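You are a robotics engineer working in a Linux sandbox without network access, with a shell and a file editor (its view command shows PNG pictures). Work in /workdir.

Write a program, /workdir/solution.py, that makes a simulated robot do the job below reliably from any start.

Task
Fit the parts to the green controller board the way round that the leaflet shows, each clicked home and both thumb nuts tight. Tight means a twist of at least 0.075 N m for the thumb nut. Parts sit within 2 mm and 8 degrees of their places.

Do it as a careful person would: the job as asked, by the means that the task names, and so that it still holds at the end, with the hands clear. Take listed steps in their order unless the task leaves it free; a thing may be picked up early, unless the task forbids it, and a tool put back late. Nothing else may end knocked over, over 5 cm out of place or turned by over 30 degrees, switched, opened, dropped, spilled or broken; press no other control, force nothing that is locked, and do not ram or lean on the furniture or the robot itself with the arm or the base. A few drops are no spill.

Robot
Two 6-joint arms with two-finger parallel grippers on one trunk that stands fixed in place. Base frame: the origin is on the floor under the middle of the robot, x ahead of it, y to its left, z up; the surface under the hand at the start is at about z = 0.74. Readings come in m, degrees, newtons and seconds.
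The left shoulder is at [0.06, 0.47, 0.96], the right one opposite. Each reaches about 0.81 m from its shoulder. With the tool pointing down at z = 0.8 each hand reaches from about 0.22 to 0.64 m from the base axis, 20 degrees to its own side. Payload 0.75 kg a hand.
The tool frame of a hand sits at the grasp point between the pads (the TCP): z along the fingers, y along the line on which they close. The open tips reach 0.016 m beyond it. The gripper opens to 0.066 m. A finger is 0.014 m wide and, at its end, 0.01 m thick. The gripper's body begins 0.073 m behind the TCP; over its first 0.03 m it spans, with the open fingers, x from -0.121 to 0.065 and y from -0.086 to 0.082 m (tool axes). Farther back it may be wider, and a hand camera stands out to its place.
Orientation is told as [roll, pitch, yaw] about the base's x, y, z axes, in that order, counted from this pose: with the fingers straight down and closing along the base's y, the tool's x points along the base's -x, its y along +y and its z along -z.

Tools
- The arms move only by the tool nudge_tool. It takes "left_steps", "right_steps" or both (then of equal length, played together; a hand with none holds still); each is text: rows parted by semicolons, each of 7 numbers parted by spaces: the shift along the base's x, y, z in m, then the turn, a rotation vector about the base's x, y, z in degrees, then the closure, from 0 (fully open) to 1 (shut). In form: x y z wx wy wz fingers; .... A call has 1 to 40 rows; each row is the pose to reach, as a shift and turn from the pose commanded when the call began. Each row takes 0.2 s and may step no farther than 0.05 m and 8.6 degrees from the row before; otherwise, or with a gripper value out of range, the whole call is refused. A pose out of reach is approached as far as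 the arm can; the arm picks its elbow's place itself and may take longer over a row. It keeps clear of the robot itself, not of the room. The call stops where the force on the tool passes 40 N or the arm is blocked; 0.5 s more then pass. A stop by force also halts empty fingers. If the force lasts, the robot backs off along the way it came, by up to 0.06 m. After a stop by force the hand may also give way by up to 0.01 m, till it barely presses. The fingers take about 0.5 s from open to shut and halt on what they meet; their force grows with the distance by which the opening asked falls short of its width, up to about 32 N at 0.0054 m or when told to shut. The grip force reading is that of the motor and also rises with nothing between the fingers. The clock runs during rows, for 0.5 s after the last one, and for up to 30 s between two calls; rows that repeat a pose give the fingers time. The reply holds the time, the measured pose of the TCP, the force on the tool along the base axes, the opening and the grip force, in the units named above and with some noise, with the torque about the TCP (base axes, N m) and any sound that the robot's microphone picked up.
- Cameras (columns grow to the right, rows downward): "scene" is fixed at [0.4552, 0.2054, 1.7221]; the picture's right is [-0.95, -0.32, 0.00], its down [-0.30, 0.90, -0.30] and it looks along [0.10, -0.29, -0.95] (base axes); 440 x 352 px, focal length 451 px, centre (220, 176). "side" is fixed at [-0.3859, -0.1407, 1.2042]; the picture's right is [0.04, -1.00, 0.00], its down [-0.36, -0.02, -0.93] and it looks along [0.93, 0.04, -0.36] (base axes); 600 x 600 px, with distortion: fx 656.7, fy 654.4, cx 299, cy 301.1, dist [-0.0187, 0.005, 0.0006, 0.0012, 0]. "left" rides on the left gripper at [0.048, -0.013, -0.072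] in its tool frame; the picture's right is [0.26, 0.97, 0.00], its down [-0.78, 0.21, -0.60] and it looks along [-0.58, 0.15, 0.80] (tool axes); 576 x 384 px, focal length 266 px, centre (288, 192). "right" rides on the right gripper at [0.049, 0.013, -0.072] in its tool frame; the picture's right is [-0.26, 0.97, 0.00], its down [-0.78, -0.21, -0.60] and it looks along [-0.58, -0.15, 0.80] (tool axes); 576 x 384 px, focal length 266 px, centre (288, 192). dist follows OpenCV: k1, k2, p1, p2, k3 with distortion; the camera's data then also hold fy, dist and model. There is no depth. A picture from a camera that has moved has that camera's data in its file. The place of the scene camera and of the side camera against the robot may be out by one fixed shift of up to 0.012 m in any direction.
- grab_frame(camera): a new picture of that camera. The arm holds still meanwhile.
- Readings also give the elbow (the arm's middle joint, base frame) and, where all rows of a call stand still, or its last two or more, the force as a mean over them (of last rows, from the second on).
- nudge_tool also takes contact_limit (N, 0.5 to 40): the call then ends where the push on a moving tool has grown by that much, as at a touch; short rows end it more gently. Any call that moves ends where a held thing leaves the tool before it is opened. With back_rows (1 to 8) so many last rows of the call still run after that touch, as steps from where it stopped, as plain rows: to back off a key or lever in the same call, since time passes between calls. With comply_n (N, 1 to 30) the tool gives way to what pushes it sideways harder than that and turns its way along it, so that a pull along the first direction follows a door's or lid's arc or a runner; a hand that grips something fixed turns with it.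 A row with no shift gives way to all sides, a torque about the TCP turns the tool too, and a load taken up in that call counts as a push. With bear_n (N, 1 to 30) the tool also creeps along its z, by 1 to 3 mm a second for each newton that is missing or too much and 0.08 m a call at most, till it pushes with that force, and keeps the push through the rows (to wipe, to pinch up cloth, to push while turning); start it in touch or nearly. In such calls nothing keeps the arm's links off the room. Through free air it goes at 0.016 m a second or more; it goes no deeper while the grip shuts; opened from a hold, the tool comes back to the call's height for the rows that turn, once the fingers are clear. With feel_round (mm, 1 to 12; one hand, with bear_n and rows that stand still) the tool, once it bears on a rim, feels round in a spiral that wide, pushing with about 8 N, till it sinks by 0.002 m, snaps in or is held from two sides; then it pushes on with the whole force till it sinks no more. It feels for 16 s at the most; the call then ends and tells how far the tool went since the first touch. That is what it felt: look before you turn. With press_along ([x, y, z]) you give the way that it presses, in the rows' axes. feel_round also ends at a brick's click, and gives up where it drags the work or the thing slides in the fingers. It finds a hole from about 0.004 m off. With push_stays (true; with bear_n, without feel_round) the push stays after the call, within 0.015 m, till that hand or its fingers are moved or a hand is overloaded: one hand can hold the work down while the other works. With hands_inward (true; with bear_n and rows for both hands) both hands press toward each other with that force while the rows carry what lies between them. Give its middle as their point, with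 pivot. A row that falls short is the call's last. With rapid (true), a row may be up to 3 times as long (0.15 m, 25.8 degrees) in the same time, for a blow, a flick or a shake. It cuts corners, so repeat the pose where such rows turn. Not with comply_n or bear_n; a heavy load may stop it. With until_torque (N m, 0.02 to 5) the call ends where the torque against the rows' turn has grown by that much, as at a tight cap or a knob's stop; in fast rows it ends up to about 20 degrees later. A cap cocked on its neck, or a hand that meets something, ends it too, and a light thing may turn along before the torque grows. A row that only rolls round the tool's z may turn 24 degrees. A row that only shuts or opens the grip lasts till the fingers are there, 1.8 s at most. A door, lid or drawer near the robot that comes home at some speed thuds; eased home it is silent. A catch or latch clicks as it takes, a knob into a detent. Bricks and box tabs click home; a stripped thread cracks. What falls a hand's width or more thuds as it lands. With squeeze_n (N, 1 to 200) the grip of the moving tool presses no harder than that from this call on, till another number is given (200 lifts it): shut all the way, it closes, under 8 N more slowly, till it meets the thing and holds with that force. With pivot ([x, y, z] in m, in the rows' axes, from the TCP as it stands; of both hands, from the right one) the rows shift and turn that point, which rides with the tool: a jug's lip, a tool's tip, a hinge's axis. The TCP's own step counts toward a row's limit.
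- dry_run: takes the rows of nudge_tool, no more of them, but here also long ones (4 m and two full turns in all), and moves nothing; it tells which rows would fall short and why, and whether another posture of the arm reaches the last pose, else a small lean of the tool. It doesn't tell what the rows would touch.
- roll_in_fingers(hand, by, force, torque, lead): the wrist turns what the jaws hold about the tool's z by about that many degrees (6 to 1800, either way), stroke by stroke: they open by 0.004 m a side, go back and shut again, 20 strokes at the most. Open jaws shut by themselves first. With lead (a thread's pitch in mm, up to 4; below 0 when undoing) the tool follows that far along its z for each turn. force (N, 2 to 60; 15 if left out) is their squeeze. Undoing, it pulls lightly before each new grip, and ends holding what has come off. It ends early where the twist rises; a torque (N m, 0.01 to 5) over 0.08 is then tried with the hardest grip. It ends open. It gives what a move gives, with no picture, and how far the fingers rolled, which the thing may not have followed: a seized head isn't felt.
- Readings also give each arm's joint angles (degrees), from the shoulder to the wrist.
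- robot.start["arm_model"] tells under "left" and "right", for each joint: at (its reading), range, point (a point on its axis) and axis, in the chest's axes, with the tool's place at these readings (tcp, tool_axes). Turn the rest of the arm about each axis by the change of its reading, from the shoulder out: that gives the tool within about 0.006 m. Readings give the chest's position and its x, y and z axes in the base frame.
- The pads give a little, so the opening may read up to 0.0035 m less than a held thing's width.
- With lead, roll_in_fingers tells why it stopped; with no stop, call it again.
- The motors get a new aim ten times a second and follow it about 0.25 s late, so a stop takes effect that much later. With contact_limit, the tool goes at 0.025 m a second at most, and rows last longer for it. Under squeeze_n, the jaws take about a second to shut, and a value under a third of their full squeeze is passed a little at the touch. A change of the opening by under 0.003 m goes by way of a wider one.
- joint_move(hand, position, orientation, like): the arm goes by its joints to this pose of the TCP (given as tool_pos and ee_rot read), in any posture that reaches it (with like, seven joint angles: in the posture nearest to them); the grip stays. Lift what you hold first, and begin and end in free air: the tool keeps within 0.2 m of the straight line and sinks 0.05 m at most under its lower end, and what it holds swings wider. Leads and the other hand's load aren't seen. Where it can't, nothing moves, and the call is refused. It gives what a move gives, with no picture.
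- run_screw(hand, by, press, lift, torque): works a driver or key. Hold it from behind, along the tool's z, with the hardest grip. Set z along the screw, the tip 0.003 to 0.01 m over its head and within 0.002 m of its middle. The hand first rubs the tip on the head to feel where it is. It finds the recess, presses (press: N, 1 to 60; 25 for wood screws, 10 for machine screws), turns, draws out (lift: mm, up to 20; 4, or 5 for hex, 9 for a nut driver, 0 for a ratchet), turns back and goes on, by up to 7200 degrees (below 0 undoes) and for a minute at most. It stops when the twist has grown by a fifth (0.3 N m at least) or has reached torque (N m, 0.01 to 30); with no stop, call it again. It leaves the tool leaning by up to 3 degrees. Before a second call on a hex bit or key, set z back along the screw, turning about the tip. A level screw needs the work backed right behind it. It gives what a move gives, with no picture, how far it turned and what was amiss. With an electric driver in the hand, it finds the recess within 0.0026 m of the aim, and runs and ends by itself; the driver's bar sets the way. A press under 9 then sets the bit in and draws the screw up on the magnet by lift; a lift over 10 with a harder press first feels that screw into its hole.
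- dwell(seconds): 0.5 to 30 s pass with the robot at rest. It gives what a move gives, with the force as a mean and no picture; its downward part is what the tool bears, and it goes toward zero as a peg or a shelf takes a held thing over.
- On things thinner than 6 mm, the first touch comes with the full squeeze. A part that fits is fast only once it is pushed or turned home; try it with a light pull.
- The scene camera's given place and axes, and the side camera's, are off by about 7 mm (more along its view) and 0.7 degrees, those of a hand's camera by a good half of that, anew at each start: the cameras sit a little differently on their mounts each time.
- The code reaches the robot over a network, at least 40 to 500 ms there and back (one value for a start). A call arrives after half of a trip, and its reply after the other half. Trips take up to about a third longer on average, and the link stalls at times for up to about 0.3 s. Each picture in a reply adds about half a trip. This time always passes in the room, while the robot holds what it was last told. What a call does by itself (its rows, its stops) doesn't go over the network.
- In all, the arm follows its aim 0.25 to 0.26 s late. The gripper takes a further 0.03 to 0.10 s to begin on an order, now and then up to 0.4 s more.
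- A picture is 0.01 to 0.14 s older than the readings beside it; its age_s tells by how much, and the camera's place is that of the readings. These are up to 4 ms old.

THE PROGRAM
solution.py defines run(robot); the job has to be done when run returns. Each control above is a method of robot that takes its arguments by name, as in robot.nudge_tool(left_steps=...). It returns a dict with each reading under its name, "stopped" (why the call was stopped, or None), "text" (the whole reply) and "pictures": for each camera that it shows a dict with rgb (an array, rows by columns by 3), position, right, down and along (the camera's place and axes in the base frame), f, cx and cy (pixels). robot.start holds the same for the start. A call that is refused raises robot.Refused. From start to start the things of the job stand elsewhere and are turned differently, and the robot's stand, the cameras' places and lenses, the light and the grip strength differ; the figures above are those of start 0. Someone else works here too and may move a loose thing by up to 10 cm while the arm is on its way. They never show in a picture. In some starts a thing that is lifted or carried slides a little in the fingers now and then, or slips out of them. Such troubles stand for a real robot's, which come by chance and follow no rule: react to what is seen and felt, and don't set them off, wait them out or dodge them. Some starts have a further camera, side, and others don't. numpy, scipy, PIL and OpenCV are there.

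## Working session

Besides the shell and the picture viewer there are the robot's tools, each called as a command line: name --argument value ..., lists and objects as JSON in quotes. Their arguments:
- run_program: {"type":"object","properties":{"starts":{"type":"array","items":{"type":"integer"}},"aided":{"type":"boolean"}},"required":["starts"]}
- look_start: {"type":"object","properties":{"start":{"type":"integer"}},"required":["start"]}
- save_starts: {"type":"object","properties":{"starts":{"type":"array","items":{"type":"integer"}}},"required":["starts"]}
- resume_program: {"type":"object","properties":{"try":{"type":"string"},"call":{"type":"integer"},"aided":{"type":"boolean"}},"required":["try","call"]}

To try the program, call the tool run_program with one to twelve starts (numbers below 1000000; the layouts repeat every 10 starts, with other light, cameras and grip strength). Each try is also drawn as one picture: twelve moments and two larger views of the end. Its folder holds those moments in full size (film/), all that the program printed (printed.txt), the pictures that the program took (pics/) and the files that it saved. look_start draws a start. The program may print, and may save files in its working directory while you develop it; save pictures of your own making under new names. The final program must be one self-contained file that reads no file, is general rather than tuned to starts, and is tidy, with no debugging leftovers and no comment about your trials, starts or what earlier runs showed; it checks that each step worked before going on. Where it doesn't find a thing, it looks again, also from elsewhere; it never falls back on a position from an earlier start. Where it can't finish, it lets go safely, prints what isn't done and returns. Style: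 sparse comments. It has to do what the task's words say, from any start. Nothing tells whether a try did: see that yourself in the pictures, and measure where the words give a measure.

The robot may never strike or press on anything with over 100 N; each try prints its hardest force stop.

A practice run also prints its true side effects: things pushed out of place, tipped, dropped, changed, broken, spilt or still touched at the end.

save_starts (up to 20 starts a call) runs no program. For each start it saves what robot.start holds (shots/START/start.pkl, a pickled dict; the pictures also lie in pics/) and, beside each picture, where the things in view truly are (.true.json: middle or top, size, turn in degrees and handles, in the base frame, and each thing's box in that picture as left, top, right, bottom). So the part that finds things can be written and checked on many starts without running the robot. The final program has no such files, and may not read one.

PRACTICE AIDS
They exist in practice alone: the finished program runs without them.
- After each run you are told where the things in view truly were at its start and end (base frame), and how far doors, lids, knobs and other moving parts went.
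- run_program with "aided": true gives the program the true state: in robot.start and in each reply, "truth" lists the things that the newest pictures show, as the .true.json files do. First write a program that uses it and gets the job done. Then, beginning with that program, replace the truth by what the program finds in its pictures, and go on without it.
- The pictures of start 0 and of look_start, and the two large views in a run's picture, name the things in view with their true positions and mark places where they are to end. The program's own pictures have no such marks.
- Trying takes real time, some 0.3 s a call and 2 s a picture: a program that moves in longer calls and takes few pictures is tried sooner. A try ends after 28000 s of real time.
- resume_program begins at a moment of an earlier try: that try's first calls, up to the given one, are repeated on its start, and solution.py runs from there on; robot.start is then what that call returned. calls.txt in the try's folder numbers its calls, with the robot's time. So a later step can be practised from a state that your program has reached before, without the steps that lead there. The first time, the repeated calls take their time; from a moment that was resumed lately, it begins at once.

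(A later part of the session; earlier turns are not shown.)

View /workdir/runs/002_start6/pics/000_side.png

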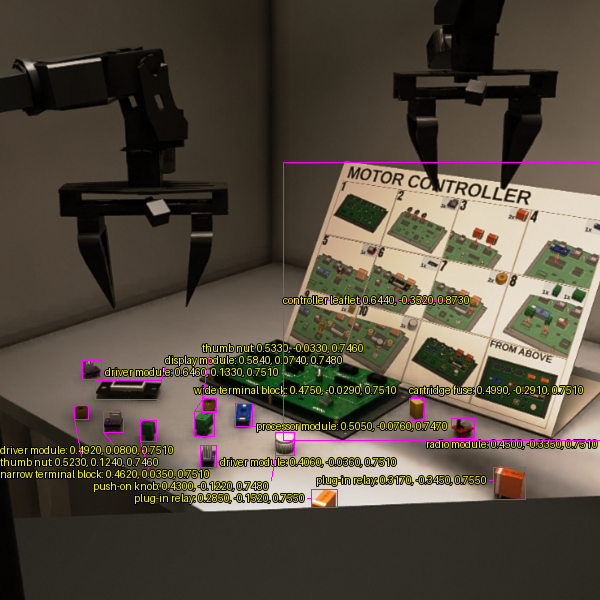

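```bash
cd /workdir; python3 -c "
import json,glob,pickle
import numpy as np, cv2
W=1000
img=np.full((1500,1800,3),255,np.uint8)
for s in range(10):
    d={}
    for ss in (s,s+10):
      for f in glob.glob(f'shots/{ss}/pics/*.true.json'):
        j=json.load(open(f))
        for t in j['things']:
            if 'yaw' in t and t['size'][0]<0.1 and ss==s: d[(t['name'],tuple(t['centre']))]=t
    P=np.array([k[1] for k in d]); print(s,len(d),P.min(0),P.max(0))
    for side,sh in (('L',(0.06,.47)),('R',(.06,-.47))):
        r=np.hypot(P[:,0]-sh[0],P[:,1]-sh[1]); print('    ',side,np.round(np.sort(r),2))
    from scipy.spatial.distance import pdist
    print('   mindist',np.round(np.sort(pdist(P[:,:2]))[:4],3))
"

```

```text
0 14 [ 0.285 -0.352  0.746] [0.626 0.048 0.755]
     L [0.59 0.64 0.64 0.66 0.66 0.69 0.69 0.7  0.71 0.72 0.73 0.76 0.76 0.87]
     R [0.31 0.35 0.43 0.46 0.46 0.46 0.53 0.54 0.56 0.64 0.67 0.7  0.72 0.75]
   mindist [0.042 0.044 0.049 0.05 ]
1 14 [ 0.291 -0.37   0.746] [0.629 0.124 0.755]
     L [0.59 0.62 0.62 0.65 0.65 0.67 0.68 0.71 0.72 0.74 0.76 0.78 0.87 0.9 ]
     R [0.26 0.36 0.37 0.38 0.41 0.49 0.51 0.53 0.62 0.64 0.7  0.71 0.72 0.77]
   mindist [0.047 0.048 0.052 0.052]
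2 14 [ 0.259 -0.463  0.746] [0.674 0.089 0.755]
     L [0.6  0.6  0.63 0.64 0.65 0.67 0.69 0.69 0.7  0.75 0.78 0.86 0.86 0.97]
     R [0.26 0.31 0.34 0.4  0.41 0.48 0.53 0.54 0.65 0.65 0.66 0.7  0.71 0.76]
   mindist [0.053 0.054 0.06  0.072]
3 14 [ 0.193 -0.32   0.746] [0.651 0.122 0.755]
     L [0.57 0.6  0.61 0.62 0.65 0.65 0.66 0.69 0.7  0.75 0.78 0.79 0.8  0.8 ]
     R [0.2  0.28 0.28 0.36 0.37 0.37 0.39 0.44 0.46 0.54 0.56 0.66 0.71 0.74]
   mindist [0.04  0.042 0.05  0.06 ]
4 14 [ 0.298 -0.057  0.746] [0.53  0.485 0.755]
     L [0.28 0.29 0.36 0.36 0.36 0.37 0.4  0.41 0.44 0.45 0.45 0.49 0.55 0.71]
     R [0.59 0.62 0.63 0.65 0.67 0.7  0.81 0.82 0.85 0.86 0.9  0.92 0.99 1.06]
   mindist [0.045 0.047 0.048 0.051]
5 14 [ 0.298 -0.06   0.746] [0.496 0.504 0.755]
     L [0.26 0.28 0.33 0.34 0.34 0.36 0.37 0.39 0.42 0.44 0.51 0.59 0.61 0.65]
     R [0.56 0.58 0.65 0.66 0.72 0.74 0.77 0.79 0.86 0.88 0.91 1.01 1.02 1.03]
   mindist [0.044 0.052 0.054 0.056]
6 14 [ 0.285 -0.345  0.746] [0.646 0.133 0.755]
     L [0.58 0.58 0.59 0.61 0.65 0.66 0.66 0.68 0.69 0.7  0.7  0.85 0.88 0.89]
     R [0.29 0.39 0.41 0.47 0.51 0.56 0.59 0.61 0.64 0.65 0.7  0.75 0.76 0.84]
   mindist [0.051 0.054 0.054 0.056]
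7 14 [ 0.306 -0.061  0.746] [0.53  0.491 0.755]
     L [0.25 0.3  0.34 0.34 0.35 0.38 0.38 0.4  0.43 0.43 0.47 0.54 0.54 0.67]
     R [0.58 0.58 0.64 0.65 0.7  0.71 0.74 0.77 0.81 0.87 0.87 0.98 0.99 1.05]
   mindist [0.039 0.042 0.06  0.064]
8 14 [ 0.317 -0.357  0.746] [0.663 0.111 0.755]
     L [0.58 0.59 0.6  0.63 0.67 0.67 0.69 0.69 0.71 0.76 0.79 0.79 0.85 0.9 ]
     R [0.36 0.4  0.41 0.48 0.5  0.55 0.59 0.61 0.66 0.67 0.69 0.71 0.71 0.74]
   mindist [0.042 0.043 0.048 0.051]
9 14 [ 0.309 -0.328  0.746] [0.613 0.095 0.755]
     L [0.56 0.6  0.62 0.62 0.64 0.66 0.67 0.71 0.72 0.73 0.74 0.8  0.83 0.89]
     R [0.33 0.37 0.39 0.42 0.45 0.47 0.49 0.51 0.55 0.59 0.65 0.66 0.75 0.79]
   mindist [0.047 0.056 0.056 0.059]
```

```bash
cd /workdir; cat > solution.py <<'EOF'
import os, sys, time, pickle
import numpy as np
from scipy.spatial.transform import Rotation as Rot

R0 = np.diag([-1., 1., -1.])
def rot_of(rpy):
    return Rot.from_euler('xyz', rpy, degrees=True).as_matrix() @ R0
def rpy_of(R):
    return Rot.from_matrix(R @ R0).as_euler('xyz', degrees=True)

def run(robot):
    print(os.getcwd(), sys.version, os.cpu_count(), __file__)
    print([a for a in dir(robot) if not a.startswith('_')])
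    s = robot.start
    print(s.keys())
    print(s.get('truth'))
    r = robot.dry_run(right_steps="0.3 0.1 -0.2 0 0 0 0")
    print(r)
    t=time.time()
    r = robot.nudge_tool(right_steps="0.03 0 0 0 0 0 0; 0.06 0 0 0 0 0 0")
    print(time.time()-t, {k:v for k,v in r.items() if k not in ('pictures','truth')}, r['pictures'].keys())
    t=time.time()
    r = robot.grab_frame(camera='right')
    print(time.time()-t, {k:v for k,v in r.items() if k not in ('pictures','truth')}, r['pictures'].keys())
    t=time.time()
    r = robot.joint_move(hand='right', position=[0.48,-0.24,0.90], orientation=[0,0,0])
    print(time.time()-t, {k:v for k,v in r.items() if k not in ('pictures','truth')}, r['pictures'].keys())
    r = robot.grab_frame(camera='right')
    print(r.get('truth'))
    t=time.time()
    r = robot.dwell(seconds=1)
    print(time.time()-t, {k:v for k,v in r.items() if k not in ('pictures','truth')}, r['pictures'].keys())
    r = robot.joint_move(hand='right', position=[0.48,-0.24,0.90], orientation=[0,0,-45])
    r = robot.grab_frame(camera='right')
    r = robot.grab_frame(camera='side')
EOF
```

```text
(no output)
```

run_program --starts '[0]' --aided true

```text
start 0: the program ran to its end; ended at 6 s after 9 calls; force stops 0; side effects: none; picture: runs/003_start0/film.png
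truly, at the start (base frame, m): driver module middle [0.571, -0.091, 0.751], turned 170.0 degrees; driver module middle [0.4, -0.215, 0.751], turned 17.0 degrees; driver module middle [0.532, 0.009, 0.751], turned 62.0 degrees; plug-in relay middle [0.337, -0.103, 0.755], turned 34.0 degrees; plug-in relay middle [0.285, -0.196, 0.755], turned -133.0 degrees; processor module middle [0.626, 0.021, 0.747], turned 58.0 degrees; radio module middle [0.453, -0.097, 0.751], turned -53.0 degrees; wide terminal block middle [0.386, -0.139, 0.751], turned -17.0 degrees; narrow terminal block middle [0.412, -0.175, 0.751], turned -173.0 degrees; cartridge fuse middle [0.582, -0.01, 0.751], turned -142.0 degrees; display module middle [0.348, -0.352, 0.748], turned 67.0 degrees; thumb nut middle [0.561, 0.048, 0.746], turned 69.0 degrees; thumb nut middle [0.396, -0.019, 0.746], turned 129.0 degrees; push-on knob middle [0.405, -0.068, 0.748], turned -83.0 degrees; controller leaflet middle [0.743, -0.322, 0.873], turned -151.0 degrees
truly, at the end (base frame, m): driver module middle [0.571, -0.091, 0.751], turned 170.0 degrees; driver module middle [0.4, -0.215, 0.751], turned 17.0 degrees; driver module middle [0.532, 0.009, 0.751], turned 62.0 degrees; plug-in relay middle [0.337, -0.103, 0.755], turned 34.0 degrees; plug-in relay middle [0.285, -0.196, 0.755], turned -133.0 degrees; processor module middle [0.626, 0.021, 0.747], turned 58.0 degrees; radio module middle [0.453, -0.097, 0.751], turned -53.0 degrees; wide terminal block middle [0.386, -0.139, 0.751], turned -17.0 degrees; narrow terminal block middle [0.412, -0.175, 0.751], turned -173.0 degrees; cartridge fuse middle [0.582, -0.01, 0.751], turned -142.0 degrees; display module middle [0.348, -0.352,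 0.748], turned 67.0 degrees; thumb nut middle [0.561, 0.048, 0.746], turned 69.0 degrees; thumb nut middle [0.396, -0.019, 0.746], turned 129.0 degrees; push-on knob middle [0.405, -0.068, 0.748], turned -83.0 degrees; controller leaflet middle [0.743, -0.322, 0.873], turned -151.0 degrees
0.751], 'size': [0.014, 0.012, 0.022], 'yaw': -142.0, 'tilt': 0, 'foot_top_z': [0.74, 0.762]}, {'name': 'display module', 'centre': [0.348, -0.352, 0.748], 'size': [0.08, 0.034, 0.016], 'yaw': 67.0, 'tilt': 0, 'foot_top_z': [0.74, 0.756]}, {'name': 'thumb nut', 'centre': [0.561, 0.048, 0.746], 'size': [0.017, 0.017, 0.013], 'yaw': 69.0, 'tilt': 0, 'foot_top_z': [0.74, 0.753]}, {'name': 'thumb nut', 'centre': [0.396, -0.019, 0.746], 'size': [0.017, 0.017, 0.013], 'yaw': 129.0, 'tilt': 0, 'foot_top_z': [0.74, 0.753]}, {'name': 'push-on knob', 'centre': [0.405, -0.068, 0.748], 'size': [0.022, 0.022, 0.017], 'yaw': -83.0, 'tilt': 0, 'foot_top_z': [0.74, 0.757]}, {'name': 'controller leaflet', 'centre': [0.743, -0.322, 0.873], 'size': [0.42, 0.193, 0.265], 'yaw': -151.0, 'tilt': 0, 'foot_top_z': [0.74, 1.005]}]
1.489450216293335 {'stopped': None, 'text': 'clock: 4.2\nleft_tool_pos: [0.2826, 0.0671, 1.0904]\nleft_ee_rot: [0.7, 0.5, -0.1]\nleft_force: [-1.1, 1.6, -1.5]\nleft_mean force: [-1.08, 0.99, -0.63]\nleft_ft_torque: [0.1, -0.02, 0.03]\nleft_gripper_width: 0.066\nleft_finger_force: 0.1\nleft_joint angles: [61.0, 23.3, 0.0, 51.5, 0.2, 106.0, 60.9]\nleft_elbow: [0.1431, 0.318, 1.2132]\nright_tool_pos: [0.4754, -0.2407, 0.8945]\nright_ee_rot: [-0.4, 0.9, 0.0]\nright_force: [-11.1, -5.9, -0.2]\nright_mean force: [-11.92, -5.69, 0.54]\nright_ft_torque: [-0.05, 0.24, -0.07]\nright_gripper_width: 0.0658\nright_finger_force: 0.0\nright_joint angles: [28.9, 28.5, 0.0, 81.2, 0.1, 71.3, 28.8]\nright_elbow: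 [0.2302, -0.3746, 1.1963]\nchest position: [-0.0001, 0.0, 0.9601]\nchest axes: [[1.0, 0.0, 0.0], [0.0, 1.0, 0.0], [0.0, 0.0, 1.0]]', 'clock': 4.2, 'left_tool_pos': [0.2826, 0.0671, 1.0904], 'left_ee_rot': [0.7, 0.5, -0.1], 'left_force': [-1.1, 1.6, -1.5], 'left_mean force': [-1.08, 0.99, -0.63], 'left_ft_torque': [0.1, -0.02, 0.03], 'left_gripper_width': 0.066, 'left_finger_force': 0.1, 'left_joint angles': [61.0, 23.3, 0.0, 51.5, 0.2, 106.0, 60.9], 'left_elbow': [0.1431, 0.318, 1.2132], 'right_tool_pos': [0.4754, -0.2407, 0.8945], 'right_ee_rot': [-0.4, 0.9, 0.0], 'right_force': [-11.1, -5.9, -0.2], 'right_mean force': [-11.92, -5.69, 0.54], 'right_ft_torque': [-0.05, 0.24, -0.07], 'right_gripper_width': 0.0658, 'right_finger_force': 0.0, 'right_joint angles': [28.9, 28.5, 0.0, 81.2, 0.1, 71.3, 28.8], 'right_elbow': [0.2302, -0.3746, 1.1963], 'chest position': [-0.0001, 0.0, 0.9601], 'chest axes': [[1.0, 0.0, 0.0], [0.0, 1.0, 0.0], [0.0, 0.0, 1.0]]} dict_keys([])
```

```bash
cd /workdir; ls -R runs/003_start0; cat runs/003_start0/calls.txt | cut -c1-300; cut -c1-700 runs/003_start0/printed.txt
```

```text
runs/003_start0:
calls.txt
film
film.png
pics
printed.txt
solution.py

runs/003_start0/film:
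00_0s.png
01_0s.png
02_0s.png
03_6s.png
04_6s.png
05_6s.png
06_6s.png
07_6s.png
08_6s.png
09_6s.png
10_6s.png
11_6s.png

runs/003_start0/pics:
000_left.json
000_left.png
000_right.json
000_right.png
000_scene.json
000_scene.png
000_side.json
000_side.png
003_right.json
003_right.png
005_right.json
005_right.png
009_right.json
009_right.png
010_side.json
010_side.png
1 0.2 s dry_run
2 1.2 s nudge_tool
3 1.3 s grab_frame
4 2.5 s joint_move
5 2.6 s grab_frame
6 4.2 s dwell
7 5.6 s joint_move
8 5.7 s grab_frame
9 5.9 s grab_frame
/workdir/runs/003_start0 3.13.15 (main, Aug  5 2026, 12:25:43) [GCC 15.3.0] 2 solution.py
['Refused', 'start']
dict_keys(['stopped', 'text', 'clock', 'left_tool_pos', 'left_ee_rot', 'left_force', 'left_ft_torque', 'left_gripper_width', 'left_finger_force', 'left_joint angles', 'left_elbow', 'right_tool_pos', 'right_ee_rot', 'right_force', 'right_ft_torque', 'right_gripper_width', 'right_finger_force', 'right_joint angles', 'right_elbow', 'chest position', 'chest axes', 'truth', 'pictures', 'arm_model'])
[{'name': 'driver module', 'centre': [0.571, -0.091, 0.751], 'size': [0.021, 0.016, 0.022], 'yaw': 170.0, 'tilt': 0, 'foot_top_z': [0.74, 0.762]}, {'name': 'driver module', 'centre': [0.4, -0.215, 0.751], 'size': [0.021, 0.016, 0.022], 'yaw': 17.0, 'tilt': 0, 'foot_top_z': [0.74, 0.762]}, {'name': 'driver module', 'centre': [0.532, 0.009, 0.751], 'size': [0.021, 0.016, 0.022], 'yaw': 62.0, 'tilt': 0, 'foot_top_z': [0.74, 0.762]}, {'name': 'plug-in relay', 'centre': [0.337, -0.103, 0.755], 'size': [0.028, 0.013, 0.031], 'yaw': 34.0, 'tilt': 0, 'foot_top_z': [0.74, 0.771]}, {'name': 'plug-in relay', 'centre': [0.285, -0.196, 0.755], 'size': [0.028, 0.013, 0.031], 'yaw': -133.0, 'tilt': 0, 'foo
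{'stopped': None, 'text': 'right hand would fall short: row 1 (row 1: joint 2 at its end (1 is at the shoulder); short by 0.076 m and 0.0 degrees; no clear posture reaches the last pose from here)', 'right hand would fall short': 'row 1 (row 1: joint 2 at its end (1 is at the shoulder); short by 0.076 m and 0.0 degrees; no clear posture reaches the last pose from here)', 'truth': [{'name': 'driver module', 'centre': [0.571, -0.091, 0.751], 'size': [0.021, 0.016, 0.022], 'yaw': 170.0, 'tilt': 0, 'foot_top_z': [0.74, 0.762]}, {'name': 'driver module', 'centre': [0.4, -0.215, 0.751], 'size': [0.021, 0.016, 0.022], 'yaw': 17.0, 'tilt': 0, 'foot_top_z': [0.74, 0.762]}, {'name': 'driver module', '
0.7604141235351562 {'stopped': None, 'text': "clock: 1.2\nleft_tool_pos: [0.2824, 0.0671, 1.0903]\nleft_ee_rot: [0.7, 0.5, -0.1]\nleft_force: [-1.3, 1.1, -0.8]\nleft_ft_torque: [0.12, -0.05, 0.02]\nleft_gripper_width: 0.066\nleft_finger_force: 0.1\nleft_joint angles: [61.1, 23.3, 0.0, 51.6, 0.2, 106.0, 60.9]\nleft_elbow: [0.1431, 0.318, 1.2132]\nright_tool_pos: [0.4113, -0.271, 1.0141]\nright_ee_rot: [0.0, 0.1, 0.1]\nright_force: [-10.4, -5.9, -4.4]\nright_ft_torque: [0.1, -0.28, -0.02]\nright_gripper_width: 0.0658\nright_finger_force: 0.1\nright_joint angles: [29.5, 9.0, 0.0, 87.4, 0.1, 83.7, 29.3]\nright_elbow: [0.1535, -0.4181, 1.2479]\nright joints allow a turn about the tool's z of: [14
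1.3345849514007568 {'stopped': None, 'text': 'taken', 'taken': ''} dict_keys(['right'])
1.0439000129699707 {'stopped': None, 'text': 'clock: 2.5\nleft_tool_pos: [0.2825, 0.0672, 1.0904]\nleft_ee_rot: [0.7, 0.5, -0.1]\nleft_force: [-1.0, 0.6, -0.6]\nleft_ft_torque: [0.12, 0.01, 0.0]\nleft_gripper_width: 0.066\nleft_finger_force: 0.0\nleft_joint angles: [61.0, 23.3, 0.0, 51.5, 0.2, 106.0, 60.9]\nleft_elbow: [0.1431, 0.318, 1.2132]\nright_tool_pos: [0.4738, -0.2411, 0.8952]\nright_ee_rot: [-0.5, 1.0, 0.0]\nright_force: [-12.4, -5.6, -0.1]\nright_ft_torque: [-0.05, 0.28, -0.08]\nright_gripper_width: 0.0658\nright_finger_force: 0.0\nright_joint angles: [28.9, 28.3, 0.0, 81.4, 0.1, 71.5, 28.8]\nright_elbow: [0.2282, -0.3743, 1.1948]\nchest position: [-0.0001, 0.0, 0.9601]\nchest axes
[{'name': 'driver module', 'centre': [0.571, -0.091, 0.751], 'size': [0.021, 0.016, 0.022], 'yaw': 170.0, 'tilt': 0, 'foot_top_z': [0.74, 0.762]}, {'name': 'driver module', 'centre': [0.4, -0.215, 0.751], 'size': [0.021, 0.016, 0.022], 'yaw': 17.0, 'tilt': 0, 'foot_top_z': [0.74, 0.762]}, {'name': 'driver module', 'centre': [0.532, 0.009, 0.751], 'size': [0.021, 0.016, 0.022], 'yaw': 62.0, 'tilt': 0, 'foot_top_z': [0.74, 0.762]}, {'name': 'plug-in relay', 'centre': [0.337, -0.103, 0.755], 'size': [0.028, 0.013, 0.031], 'yaw': 34.0, 'tilt': 0, 'foot_top_z': [0.74, 0.771]}, {'name': 'plug-in relay', 'centre': [0.285, -0.196, 0.755], 'size': [0.028, 0.013, 0.031], 'yaw': -133.0, 'tilt': 0, 'foo
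1.489450216293335 {'stopped': None, 'text': 'clock: 4.2\nleft_tool_pos: [0.2826, 0.0671, 1.0904]\nleft_ee_rot: [0.7, 0.5, -0.1]\nleft_force: [-1.1, 1.6, -1.5]\nleft_mean force: [-1.08, 0.99, -0.63]\nleft_ft_torque: [0.1, -0.02, 0.03]\nleft_gripper_width: 0.066\nleft_finger_force: 0.1\nleft_joint angles: [61.0, 23.3, 0.0, 51.5, 0.2, 106.0, 60.9]\nleft_elbow: [0.1431, 0.318, 1.2132]\nright_tool_pos: [0.4754, -0.2407, 0.8945]\nright_ee_rot: [-0.4, 0.9, 0.0]\nright_force: [-11.1, -5.9, -0.2]\nright_mean force: [-11.92, -5.69, 0.54]\nright_ft_torque: [-0.05, 0.24, -0.07]\nright_gripper_width: 0.0658\nright_finger_force: 0.0\nright_joint angles: [28.9, 28.5, 0.0, 81.2, 0.1, 71.3, 28.8]\nright_elbo
```

```bash
cd /workdir; cat > mont.py <<'EOF'
import sys, cv2, numpy as np
def mont(files, out='tmp/m.png', cols=3, scale=1.0, crop=None, gamma=None, labels=True):
    ims=[]
    for f in files:
        im=cv2.imread(f) if isinstance(f,str) else f
        if crop: im=im[crop[1]:crop[3],crop[0]:crop[2]]
        if gamma: im=(255*(im/255.)**gamma).astype(np.uint8)
        im=cv2.resize(im,None,fx=scale,fy=scale,interpolation=cv2.INTER_CUBIC)
        if labels and isinstance(f,str): cv2.putText(im,f.split('/')[-1][:-4],(3,12),0,0.45,(0,255,255),1)
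        ims.append(im)
    h=max(i.shape[0] for i in ims); w=max(i.shape[1] for i in ims)
    rows=(len(ims)+cols-1)//cols
    M=np.zeros((rows*h,min(cols,len(ims))*w,3),np.uint8)
    for k,im in enumerate(ims):
        M[k//cols*h:k//cols*h+im.shape[0],k%cols*w:k%cols*w+im.shape[1]]=im
    cv2.imwrite(out,M)
if __name__=='__main__':
    import argparse
    a=argparse.ArgumentParser(); a.add_argument('files',nargs='+'); a.add_argument('-c',type=int,default=3); a.add_argument('-s',type=float,default=1); a.add_argument('-g',type=float); a.add_argument('--crop',type=int,nargs=4); a.add_argument('-o',default='tmp/m.png')
    a=a.parse_args(); mont(a.files,a.o,a.c,a.s,a.crop,a.g)
EOF
python3 mont.py runs/003_start0/pics/00{3,5,9}_right.png runs/003_start0/pics/010_side.png -c 2 -s 1.5; grep -o "right joints allow[^\\]*" runs/003_start0/printed.txt | cut -c1-200
```

```text
right joints allow a turn about the tool's z of: [140.0, -200.0]
right joints allow a turn about the tool's z of": [140.0, -200.0], 'chest position': [-0.0001, 0.0, 0.9601], 'chest axes': [[1.0, 0.0, 0.0], [0.0, 1.0, 0.0], [0.0, 0.0, 1.0]]} dict_keys([])
```

View /workdir/tmp/m.png

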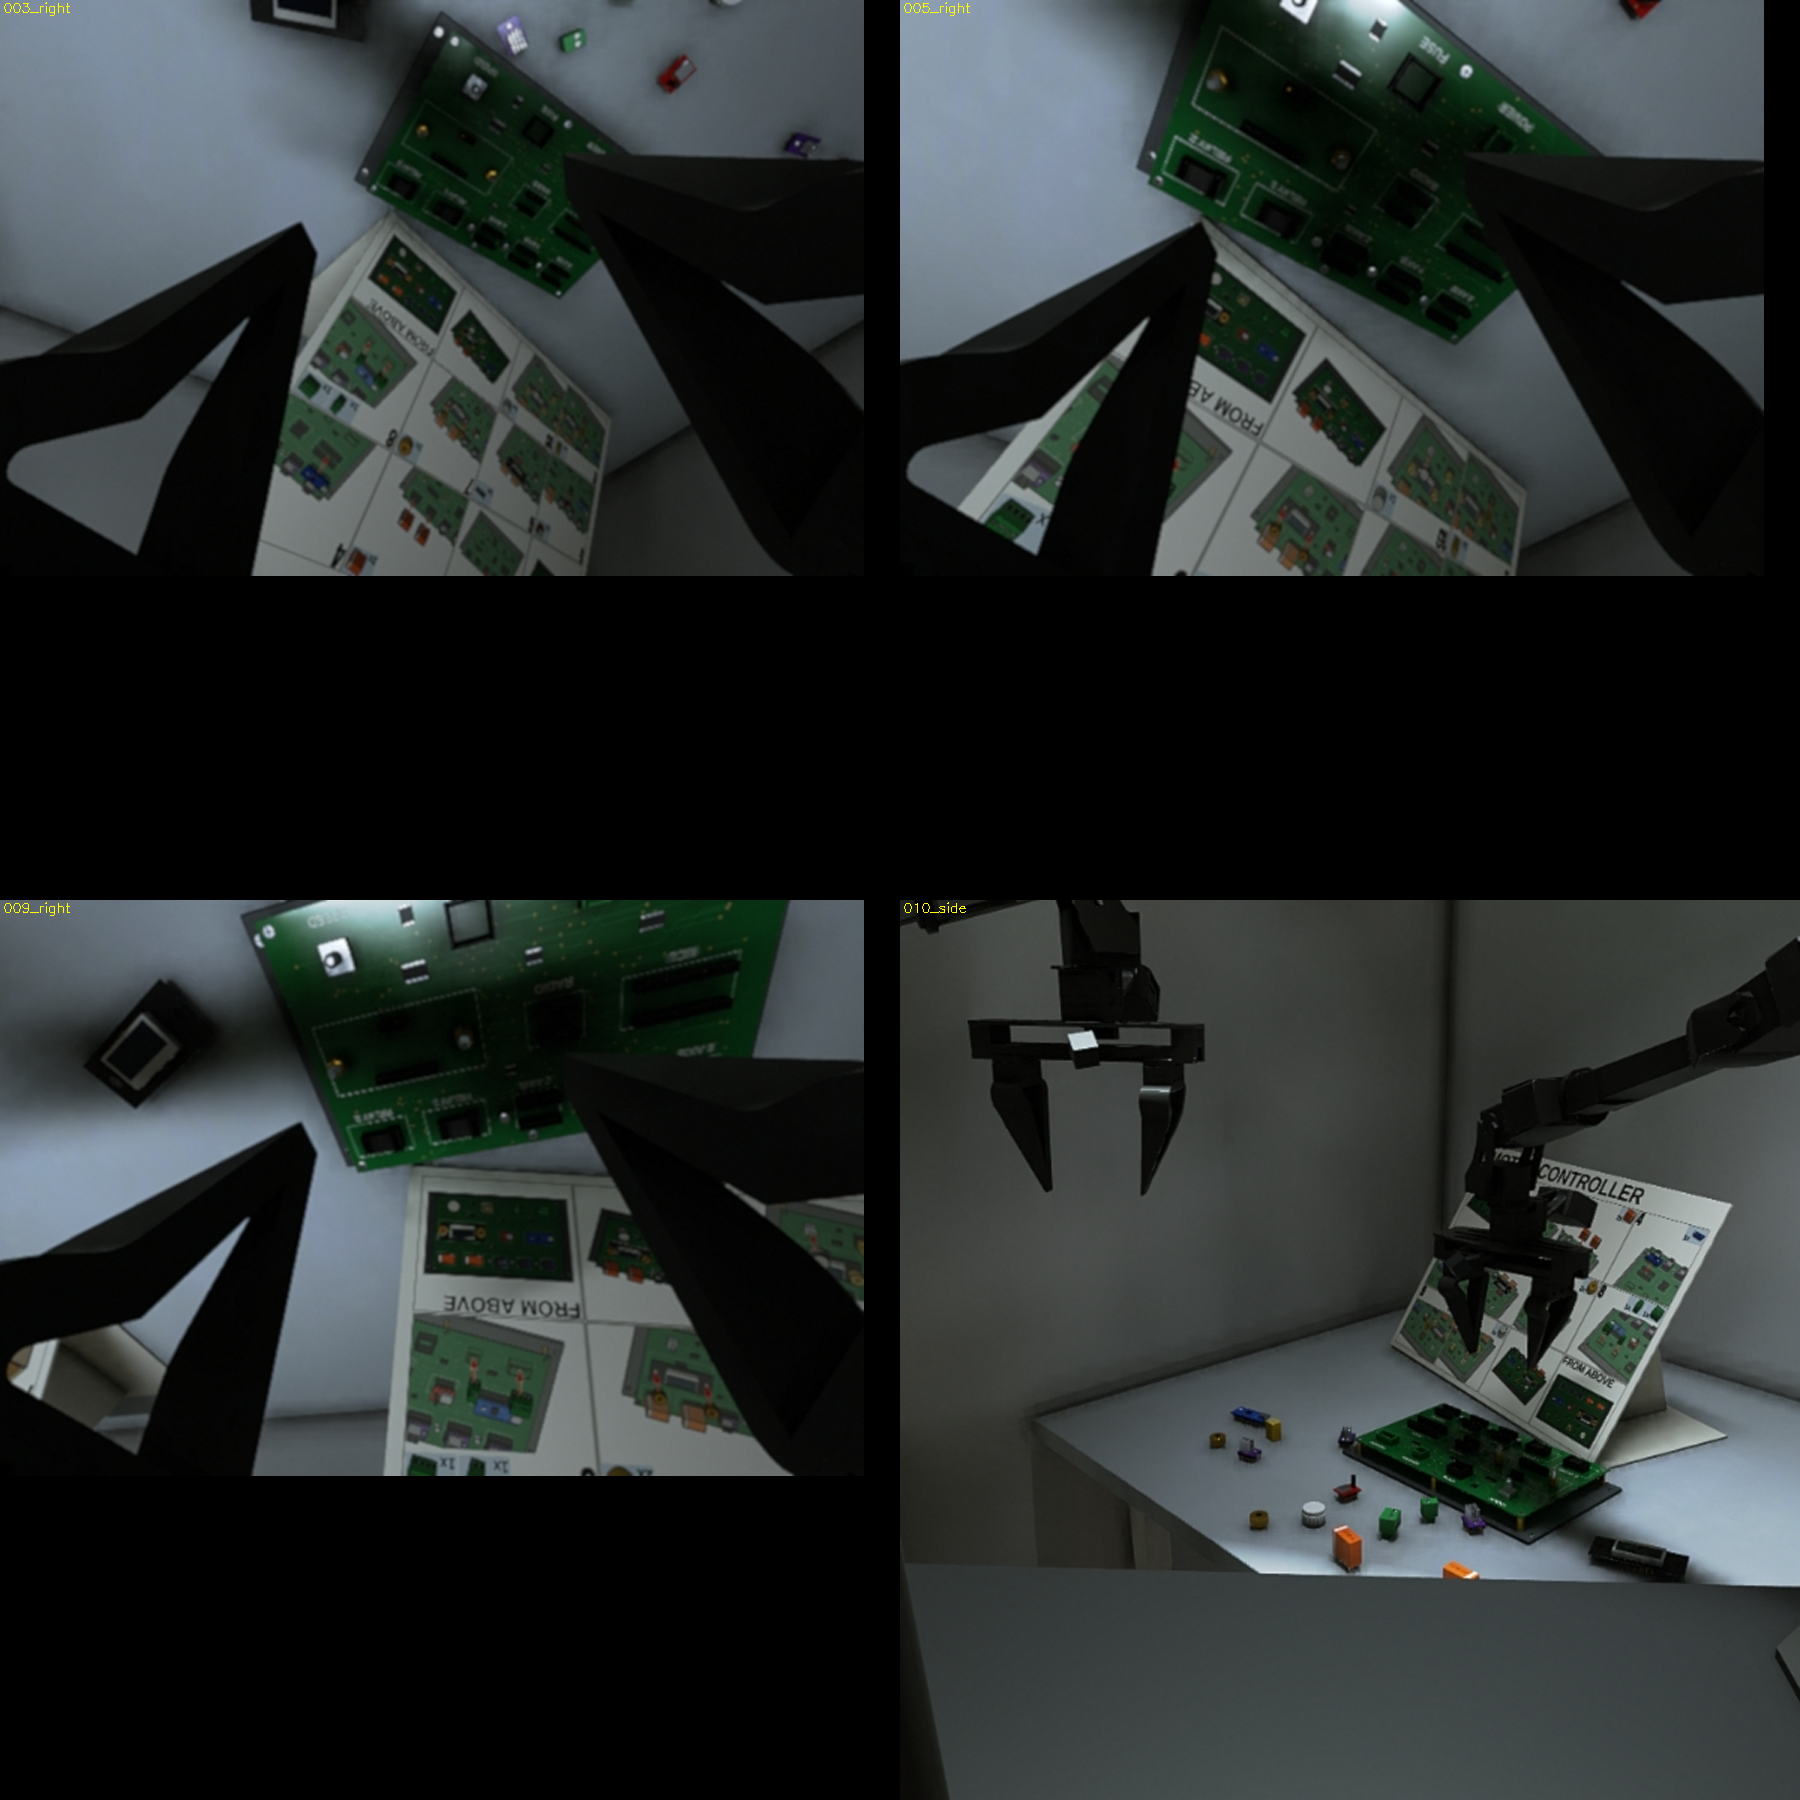

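```bash
cd /workdir; python3 -c "import torch" 2>&1 | tail -1; python3 -m pip list 2>/dev/null | head -30; which gcc cc g++ clang; cat > dev.py <<'EOF'
import os, sys, time, pickle, json
import numpy as np, cv2
from scipy.spatial.transform import Rotation as Rot

R0 = np.diag([-1., 1., -1.])
def rot_of(rpy): return Rot.from_euler('xyz', rpy, degrees=True).as_matrix() @ R0
def rpy_of(R): return Rot.from_matrix(R @ R0).as_euler('xyz', degrees=True)
def rz(a): return Rot.from_euler('z', a, degrees=True).as_matrix()
def ry(a): return Rot.from_euler('y', a, degrees=True).as_matrix()
def rx(a): return Rot.from_euler('x', a, degrees=True).as_matrix()
def tool(yaw, lean=0., roll=0.):
    return rz(yaw) @ ry(-lean) @ rx(roll) @ R0

class Arm:
    def __init__(s, robot, name):
        s.r, s.n = robot, name
        s.last = robot.start
        s.p = np.array(robot.start[name+'_tool_pos']); s.R = rot_of(robot.start[name+'_ee_rot'])
        s.g = 0. if robot.start[name+'_gripper_width']>0.06 else 1.
        s.log = []
    def rows(s, p, R, g, step=0.04, turn=8.):
        d = np.array(p) - s.p; w = Rot.from_matrix(R @ s.R.T).as_rotvec(degrees=True)
        n = int(max(1, np.ceil(np.linalg.norm(d)/step), np.ceil(np.linalg.norm(w)/turn)))
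        return ';'.join(' '.join('%.5f' % v for v in [*(d*k/n), *(w*k/n), g]) for k in range(1, n+1))
    def go(s, p=None, R=None, g=None, step=0.04, hold=0, **kw):
        p = s.p if p is None else np.array(p, float); R = s.R if R is None else R; g = s.g if g is None else g
        t = s.rows(p, R, g, step)
        t += (';' + t.split(';')[-1]) * hold
        r = s.r.nudge_tool(**{s.n+'_steps': t}, **kw)
        s.p, s.R, s.g, s.last = p, R, g, r
        if r['stopped']: print('STOP', r['stopped'])
        return r
    def pos(s): return np.array(s.last[s.n+'_tool_pos'])
    def rot(s): return rot_of(s.last[s.n+'_ee_rot'])
    def snap(s, tag='', cam=None):
        cam = cam or s.n
        r = s.r.grab_frame(camera=cam)
        pic = dict(r['pictures'][cam]); pic['tag'] = tag; pic['cam'] = cam
        pic['read'] = {k: v for k, v in s.last.items() if k not in ('pictures', 'text', 'arm_model')}
        pic['cmd'] = (s.p.copy(), s.R.copy(), s.g)
        s.log.append(pic)
        return pic
    def save(s, name='log.pkl'):
        pickle.dump(s.log, open(name, 'wb'))
EOF
cat > solution.py <<'EOF'
import sys; sys.path.insert(0,'/workdir')
from dev import *
def run(robot):
    A = Arm(robot,'right')
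    lf=[t for t in robot.start['truth'] if t['name']=='controller leaflet'][0]
    y=np.radians(lf['yaw']); u=np.array([np.cos(y),np.sin(y),0]); b=np.array([-u[1],u[0],0]); z=np.array([0,0,1.])
    bot=np.array([*lf['centre'][:2],0.74])-b*0.0965
    up=b*np.sin(np.radians(27))+z*np.cos(np.radians(27)); n=-b*np.cos(np.radians(27))+z*np.sin(np.radians(27))
    yaw=lf['yaw']+90
    first=True
    for h,lean,order in ((0.235,43,1),(0.15,43,-1),(0.07,25,1)):
        for a in [0.15,0.05,-0.05,-0.15][::order]:
            p=bot+a*u+h*up+n*0.045
            R=tool(yaw,lean)
            if first: A.go(p+n*0.08,R); first=False
            r=A.go(p,R,hold=1)
            print(np.round(p,3),A.pos(),r['right_force'])
            A.snap(f'leaf {a} {h}')
    A.go(A.p+n*0.08)
    A.save()
EOF
```

```text
ModuleNotFoundError: No module named 'torch'which: no gcc in (/usr/local/sbin:/usr/local/bin:/usr/sbin:/usr/bin:/sbin:/bin)
which: no cc in (/usr/local/sbin:/usr/local/bin:/usr/sbin:/usr/bin:/sbin:/bin)
which: no g++ in (/usr/local/sbin:/usr/local/bin:/usr/sbin:/usr/bin:/sbin:/bin)
which: no clang in (/usr/local/sbin:/usr/local/bin:/usr/sbin:/usr/bin:/sbin:/bin)
```

run_program --starts '[3]' --aided true

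```text
start 3: the program ran to its end; ended at 22 s after 26 calls; force stops 0; side effects: none; picture: runs/004_start3/film.png
truly, at the start (base frame, m): driver module middle [0.516, 0.002, 0.751], turned -172.0 degrees; driver module middle [0.365, -0.158, 0.751], turned 116.0 degrees; driver module middle [0.51, 0.122, 0.751], turned -176.0 degrees; plug-in relay middle [0.31, -0.084, 0.755], turned -23.0 degrees; plug-in relay middle [0.193, -0.32, 0.755], turned -32.0 degrees; processor module middle [0.651, -0.075, 0.747], turned 86.0 degrees; radio module middle [0.274, -0.293, 0.751], turned -55.0 degrees; wide terminal block middle [0.345, -0.254, 0.751], turned -11.0 degrees; narrow terminal block middle [0.303, -0.171, 0.751], turned 22.0 degrees; cartridge fuse middle [0.262, -0.16, 0.751], turned 163.0 degrees; display module middle [0.421, -0.071, 0.748], turned -129.0 degrees; thumb nut middle [0.252, -0.26, 0.746], turned -27.0 degrees; thumb nut middle [0.397, -0.027, 0.746], turned -155.0 degrees; push-on knob middle [0.21, -0.13, 0.748], turned -39.0 degrees; controller leaflet middle [0.563, -0.387, 0.873], turned -144.0 degrees; mailer leaflet middle [0.204, -0.809, 0.873], turned -135.0 degrees
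truly, at the end (base frame, m): driver module middle [0.516, 0.002, 0.751], turned -172.0 degrees; driver module middle [0.365, -0.158, 0.751], turned 116.0 degrees; driver module middle [0.51, 0.122, 0.751], turned -176.0 degrees; plug-in relay middle [0.31, -0.084, 0.755], turned -23.0 degrees; processor module middle [0.651, -0.075, 0.747], turned 86.0 degrees; radio module middle [0.274, -0.293, 0.751], turned -55.0 degrees; wide terminal block middle [0.345, -0.254, 0.751], turned -11.0 degrees; narrow terminal block middle [0.303, -0.171, 0.751], turned 22.0 degrees; cartridge fuse middle [0.262, -0.16, 0.751], turned 163.0 degrees; display module middle [0.421, -0.071, 0.748], turned -129.0 degrees; thumb nut middle [0.252, -0.26, 0.746], turned -27.0 degrees; thumb nut middle [0.397, -0.027, 0.746], turned -155.0 degrees; push-on knob middle [0.21, -0.13, 0.748], turned -39.0 degrees; controller leaflet middle [0.563, -0.387, 0.873], turned -144.0 degrees
[ 0.424 -0.451  0.97 ] [ 0.4237 -0.4512  0.9743] [0.3, 1.6, 4.3]
[ 0.505 -0.392  0.97 ] [ 0.5018 -0.3949  0.968 ] [-10.0, -7.2, -1.8]
[ 0.586 -0.333  0.97 ] [ 0.5809 -0.3372  0.9652] [-13.7, -10.0, -1.9]
[ 0.667 -0.275  0.97 ] [ 0.6454 -0.2898  0.959 ] [-8.3, -5.2, 1.3]
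[ 0.644 -0.243  0.894] [ 0.6242 -0.2603  0.8691] [23.7, 17.4, -3.4]
[ 0.563 -0.302  0.894] [ 0.542 -0.315  0.877] [13.1, 9.5, -4.2]
[ 0.482 -0.361  0.894] [ 0.4628 -0.376   0.8851] [9.6, 7.7, -3.2]
[ 0.401 -0.42   0.894] [ 0.3838 -0.4324  0.8903] [7.5, 7.2, -4.6]
[ 0.38  -0.39   0.823] [ 0.3634 -0.4024  0.8279] [-0.8, 2.1, 3.9]
[ 0.461 -0.332  0.823] [ 0.4397 -0.348   0.8232] [-9.1, -6.6, 1.6]
[ 0.542 -0.273  0.823] [ 0.5194 -0.2887  0.8206] [-10.7, -8.6, 2.2]
[ 0.623 -0.214  0.823] [ 0.6014 -0.2306  0.8174] [-20.7, -13.5, 2.3]
```

```bash
cd /workdir; cat > show.py <<'EOF'
import sys,pickle,cv2,numpy as np,argparse
from mont import mont
a=argparse.ArgumentParser(); a.add_argument('f'); a.add_argument('idx',nargs='*',type=int); a.add_argument('-c',type=int,default=3); a.add_argument('-s',type=float,default=1); a.add_argument('-g',type=float); a.add_argument('--crop',type=int,nargs=4); a.add_argument('-r',action='store_true')
a=a.parse_args()
L=pickle.load(open(a.f,'rb'))
idx=a.idx or range(len(L))
ims=[]
for i in idx:
    im=L[i]['rgb'][:,:,::-1].copy()
    if a.crop: im=im[a.crop[1]:a.crop[3],a.crop[0]:a.crop[2]].copy()
    if a.r: im=im[::-1,::-1].copy()
    if a.g: im=(255*(im/255.)**a.g).astype(np.uint8)
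    im=cv2.resize(im,None,fx=a.s,fy=a.s,interpolation=cv2.INTER_CUBIC)
    cv2.putText(im,f"{i} {L[i]['tag']}",(3,12),0,0.45,(0,255,255),1)
    ims.append(im)
mont(ims,cols=a.c)
EOF
python3 show.py runs/004_start3/log.pkl -r
```

```text
(no output)
```

View /workdir/tmp/m.png

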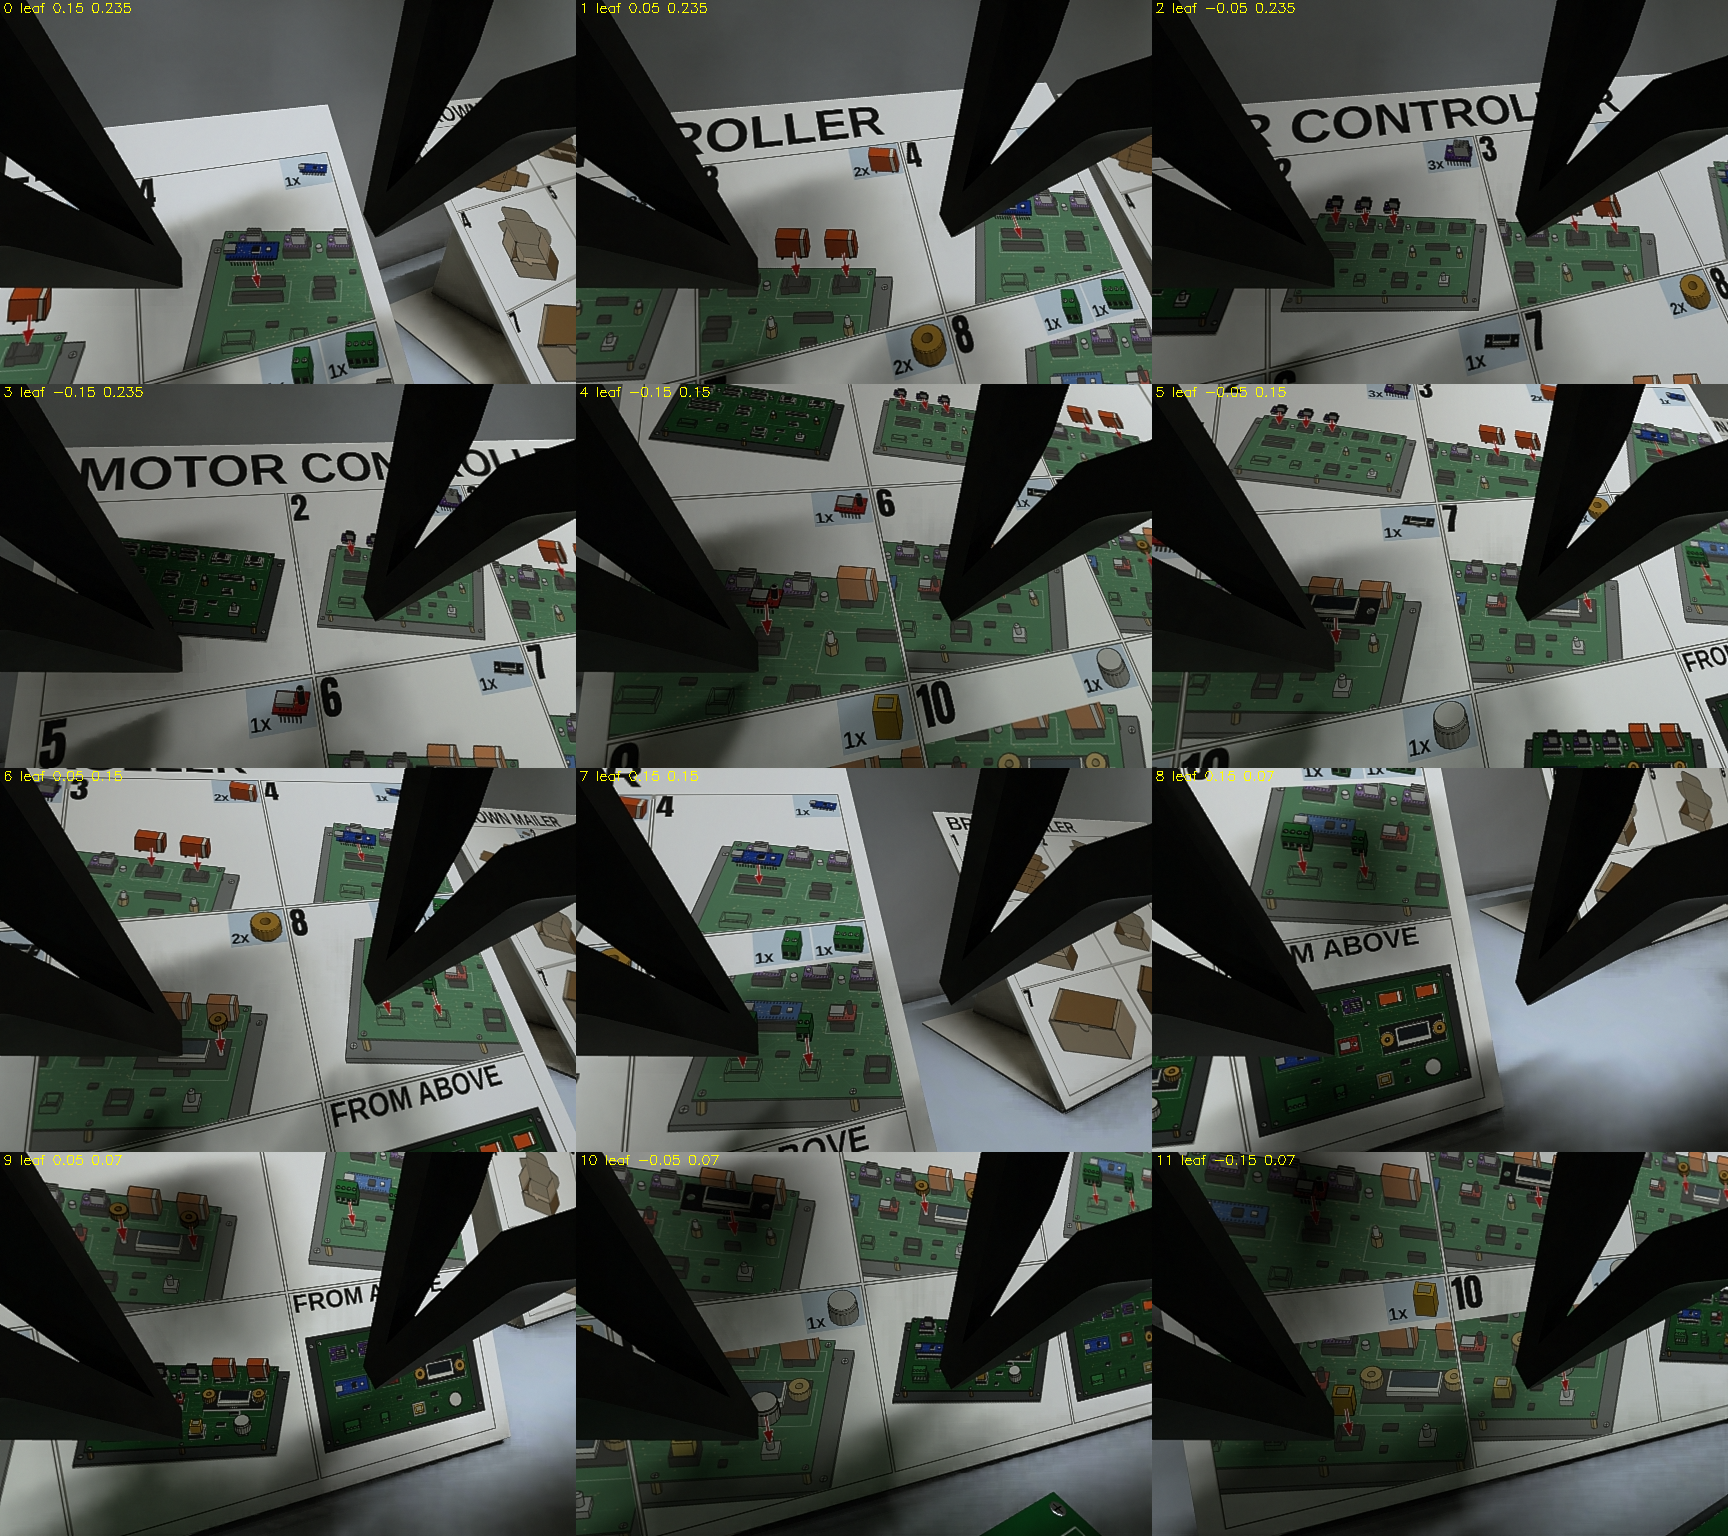

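```bash
cd /workdir; python3 -c "
import pickle,cv2,numpy as np
from mont import mont
L=pickle.load(open('runs/004_start3/log.pkl','rb'))
def c(i,x,y,w=120,h=80,s=5):
    im=L[i]['rgb'][::-1,::-1,::-1][y:y+h,x:x+w]
    im=(255*(im/255.)**0.7).astype(np.uint8)
    return cv2.resize(im,None,fx=s,fy=s,interpolation=cv2.INTER_LANCZOS4)
mont([c(2,150,180),c(1,180,215),c(0,205,215),c(4,140,180),c(5,145,180),c(8,115,35),c(8,90,200),c(8,200,200),c(8,110,285),c(9,310,180),c(9,400,190),c(9,180,195)],cols=3)
"
```

```text
(no output)
```

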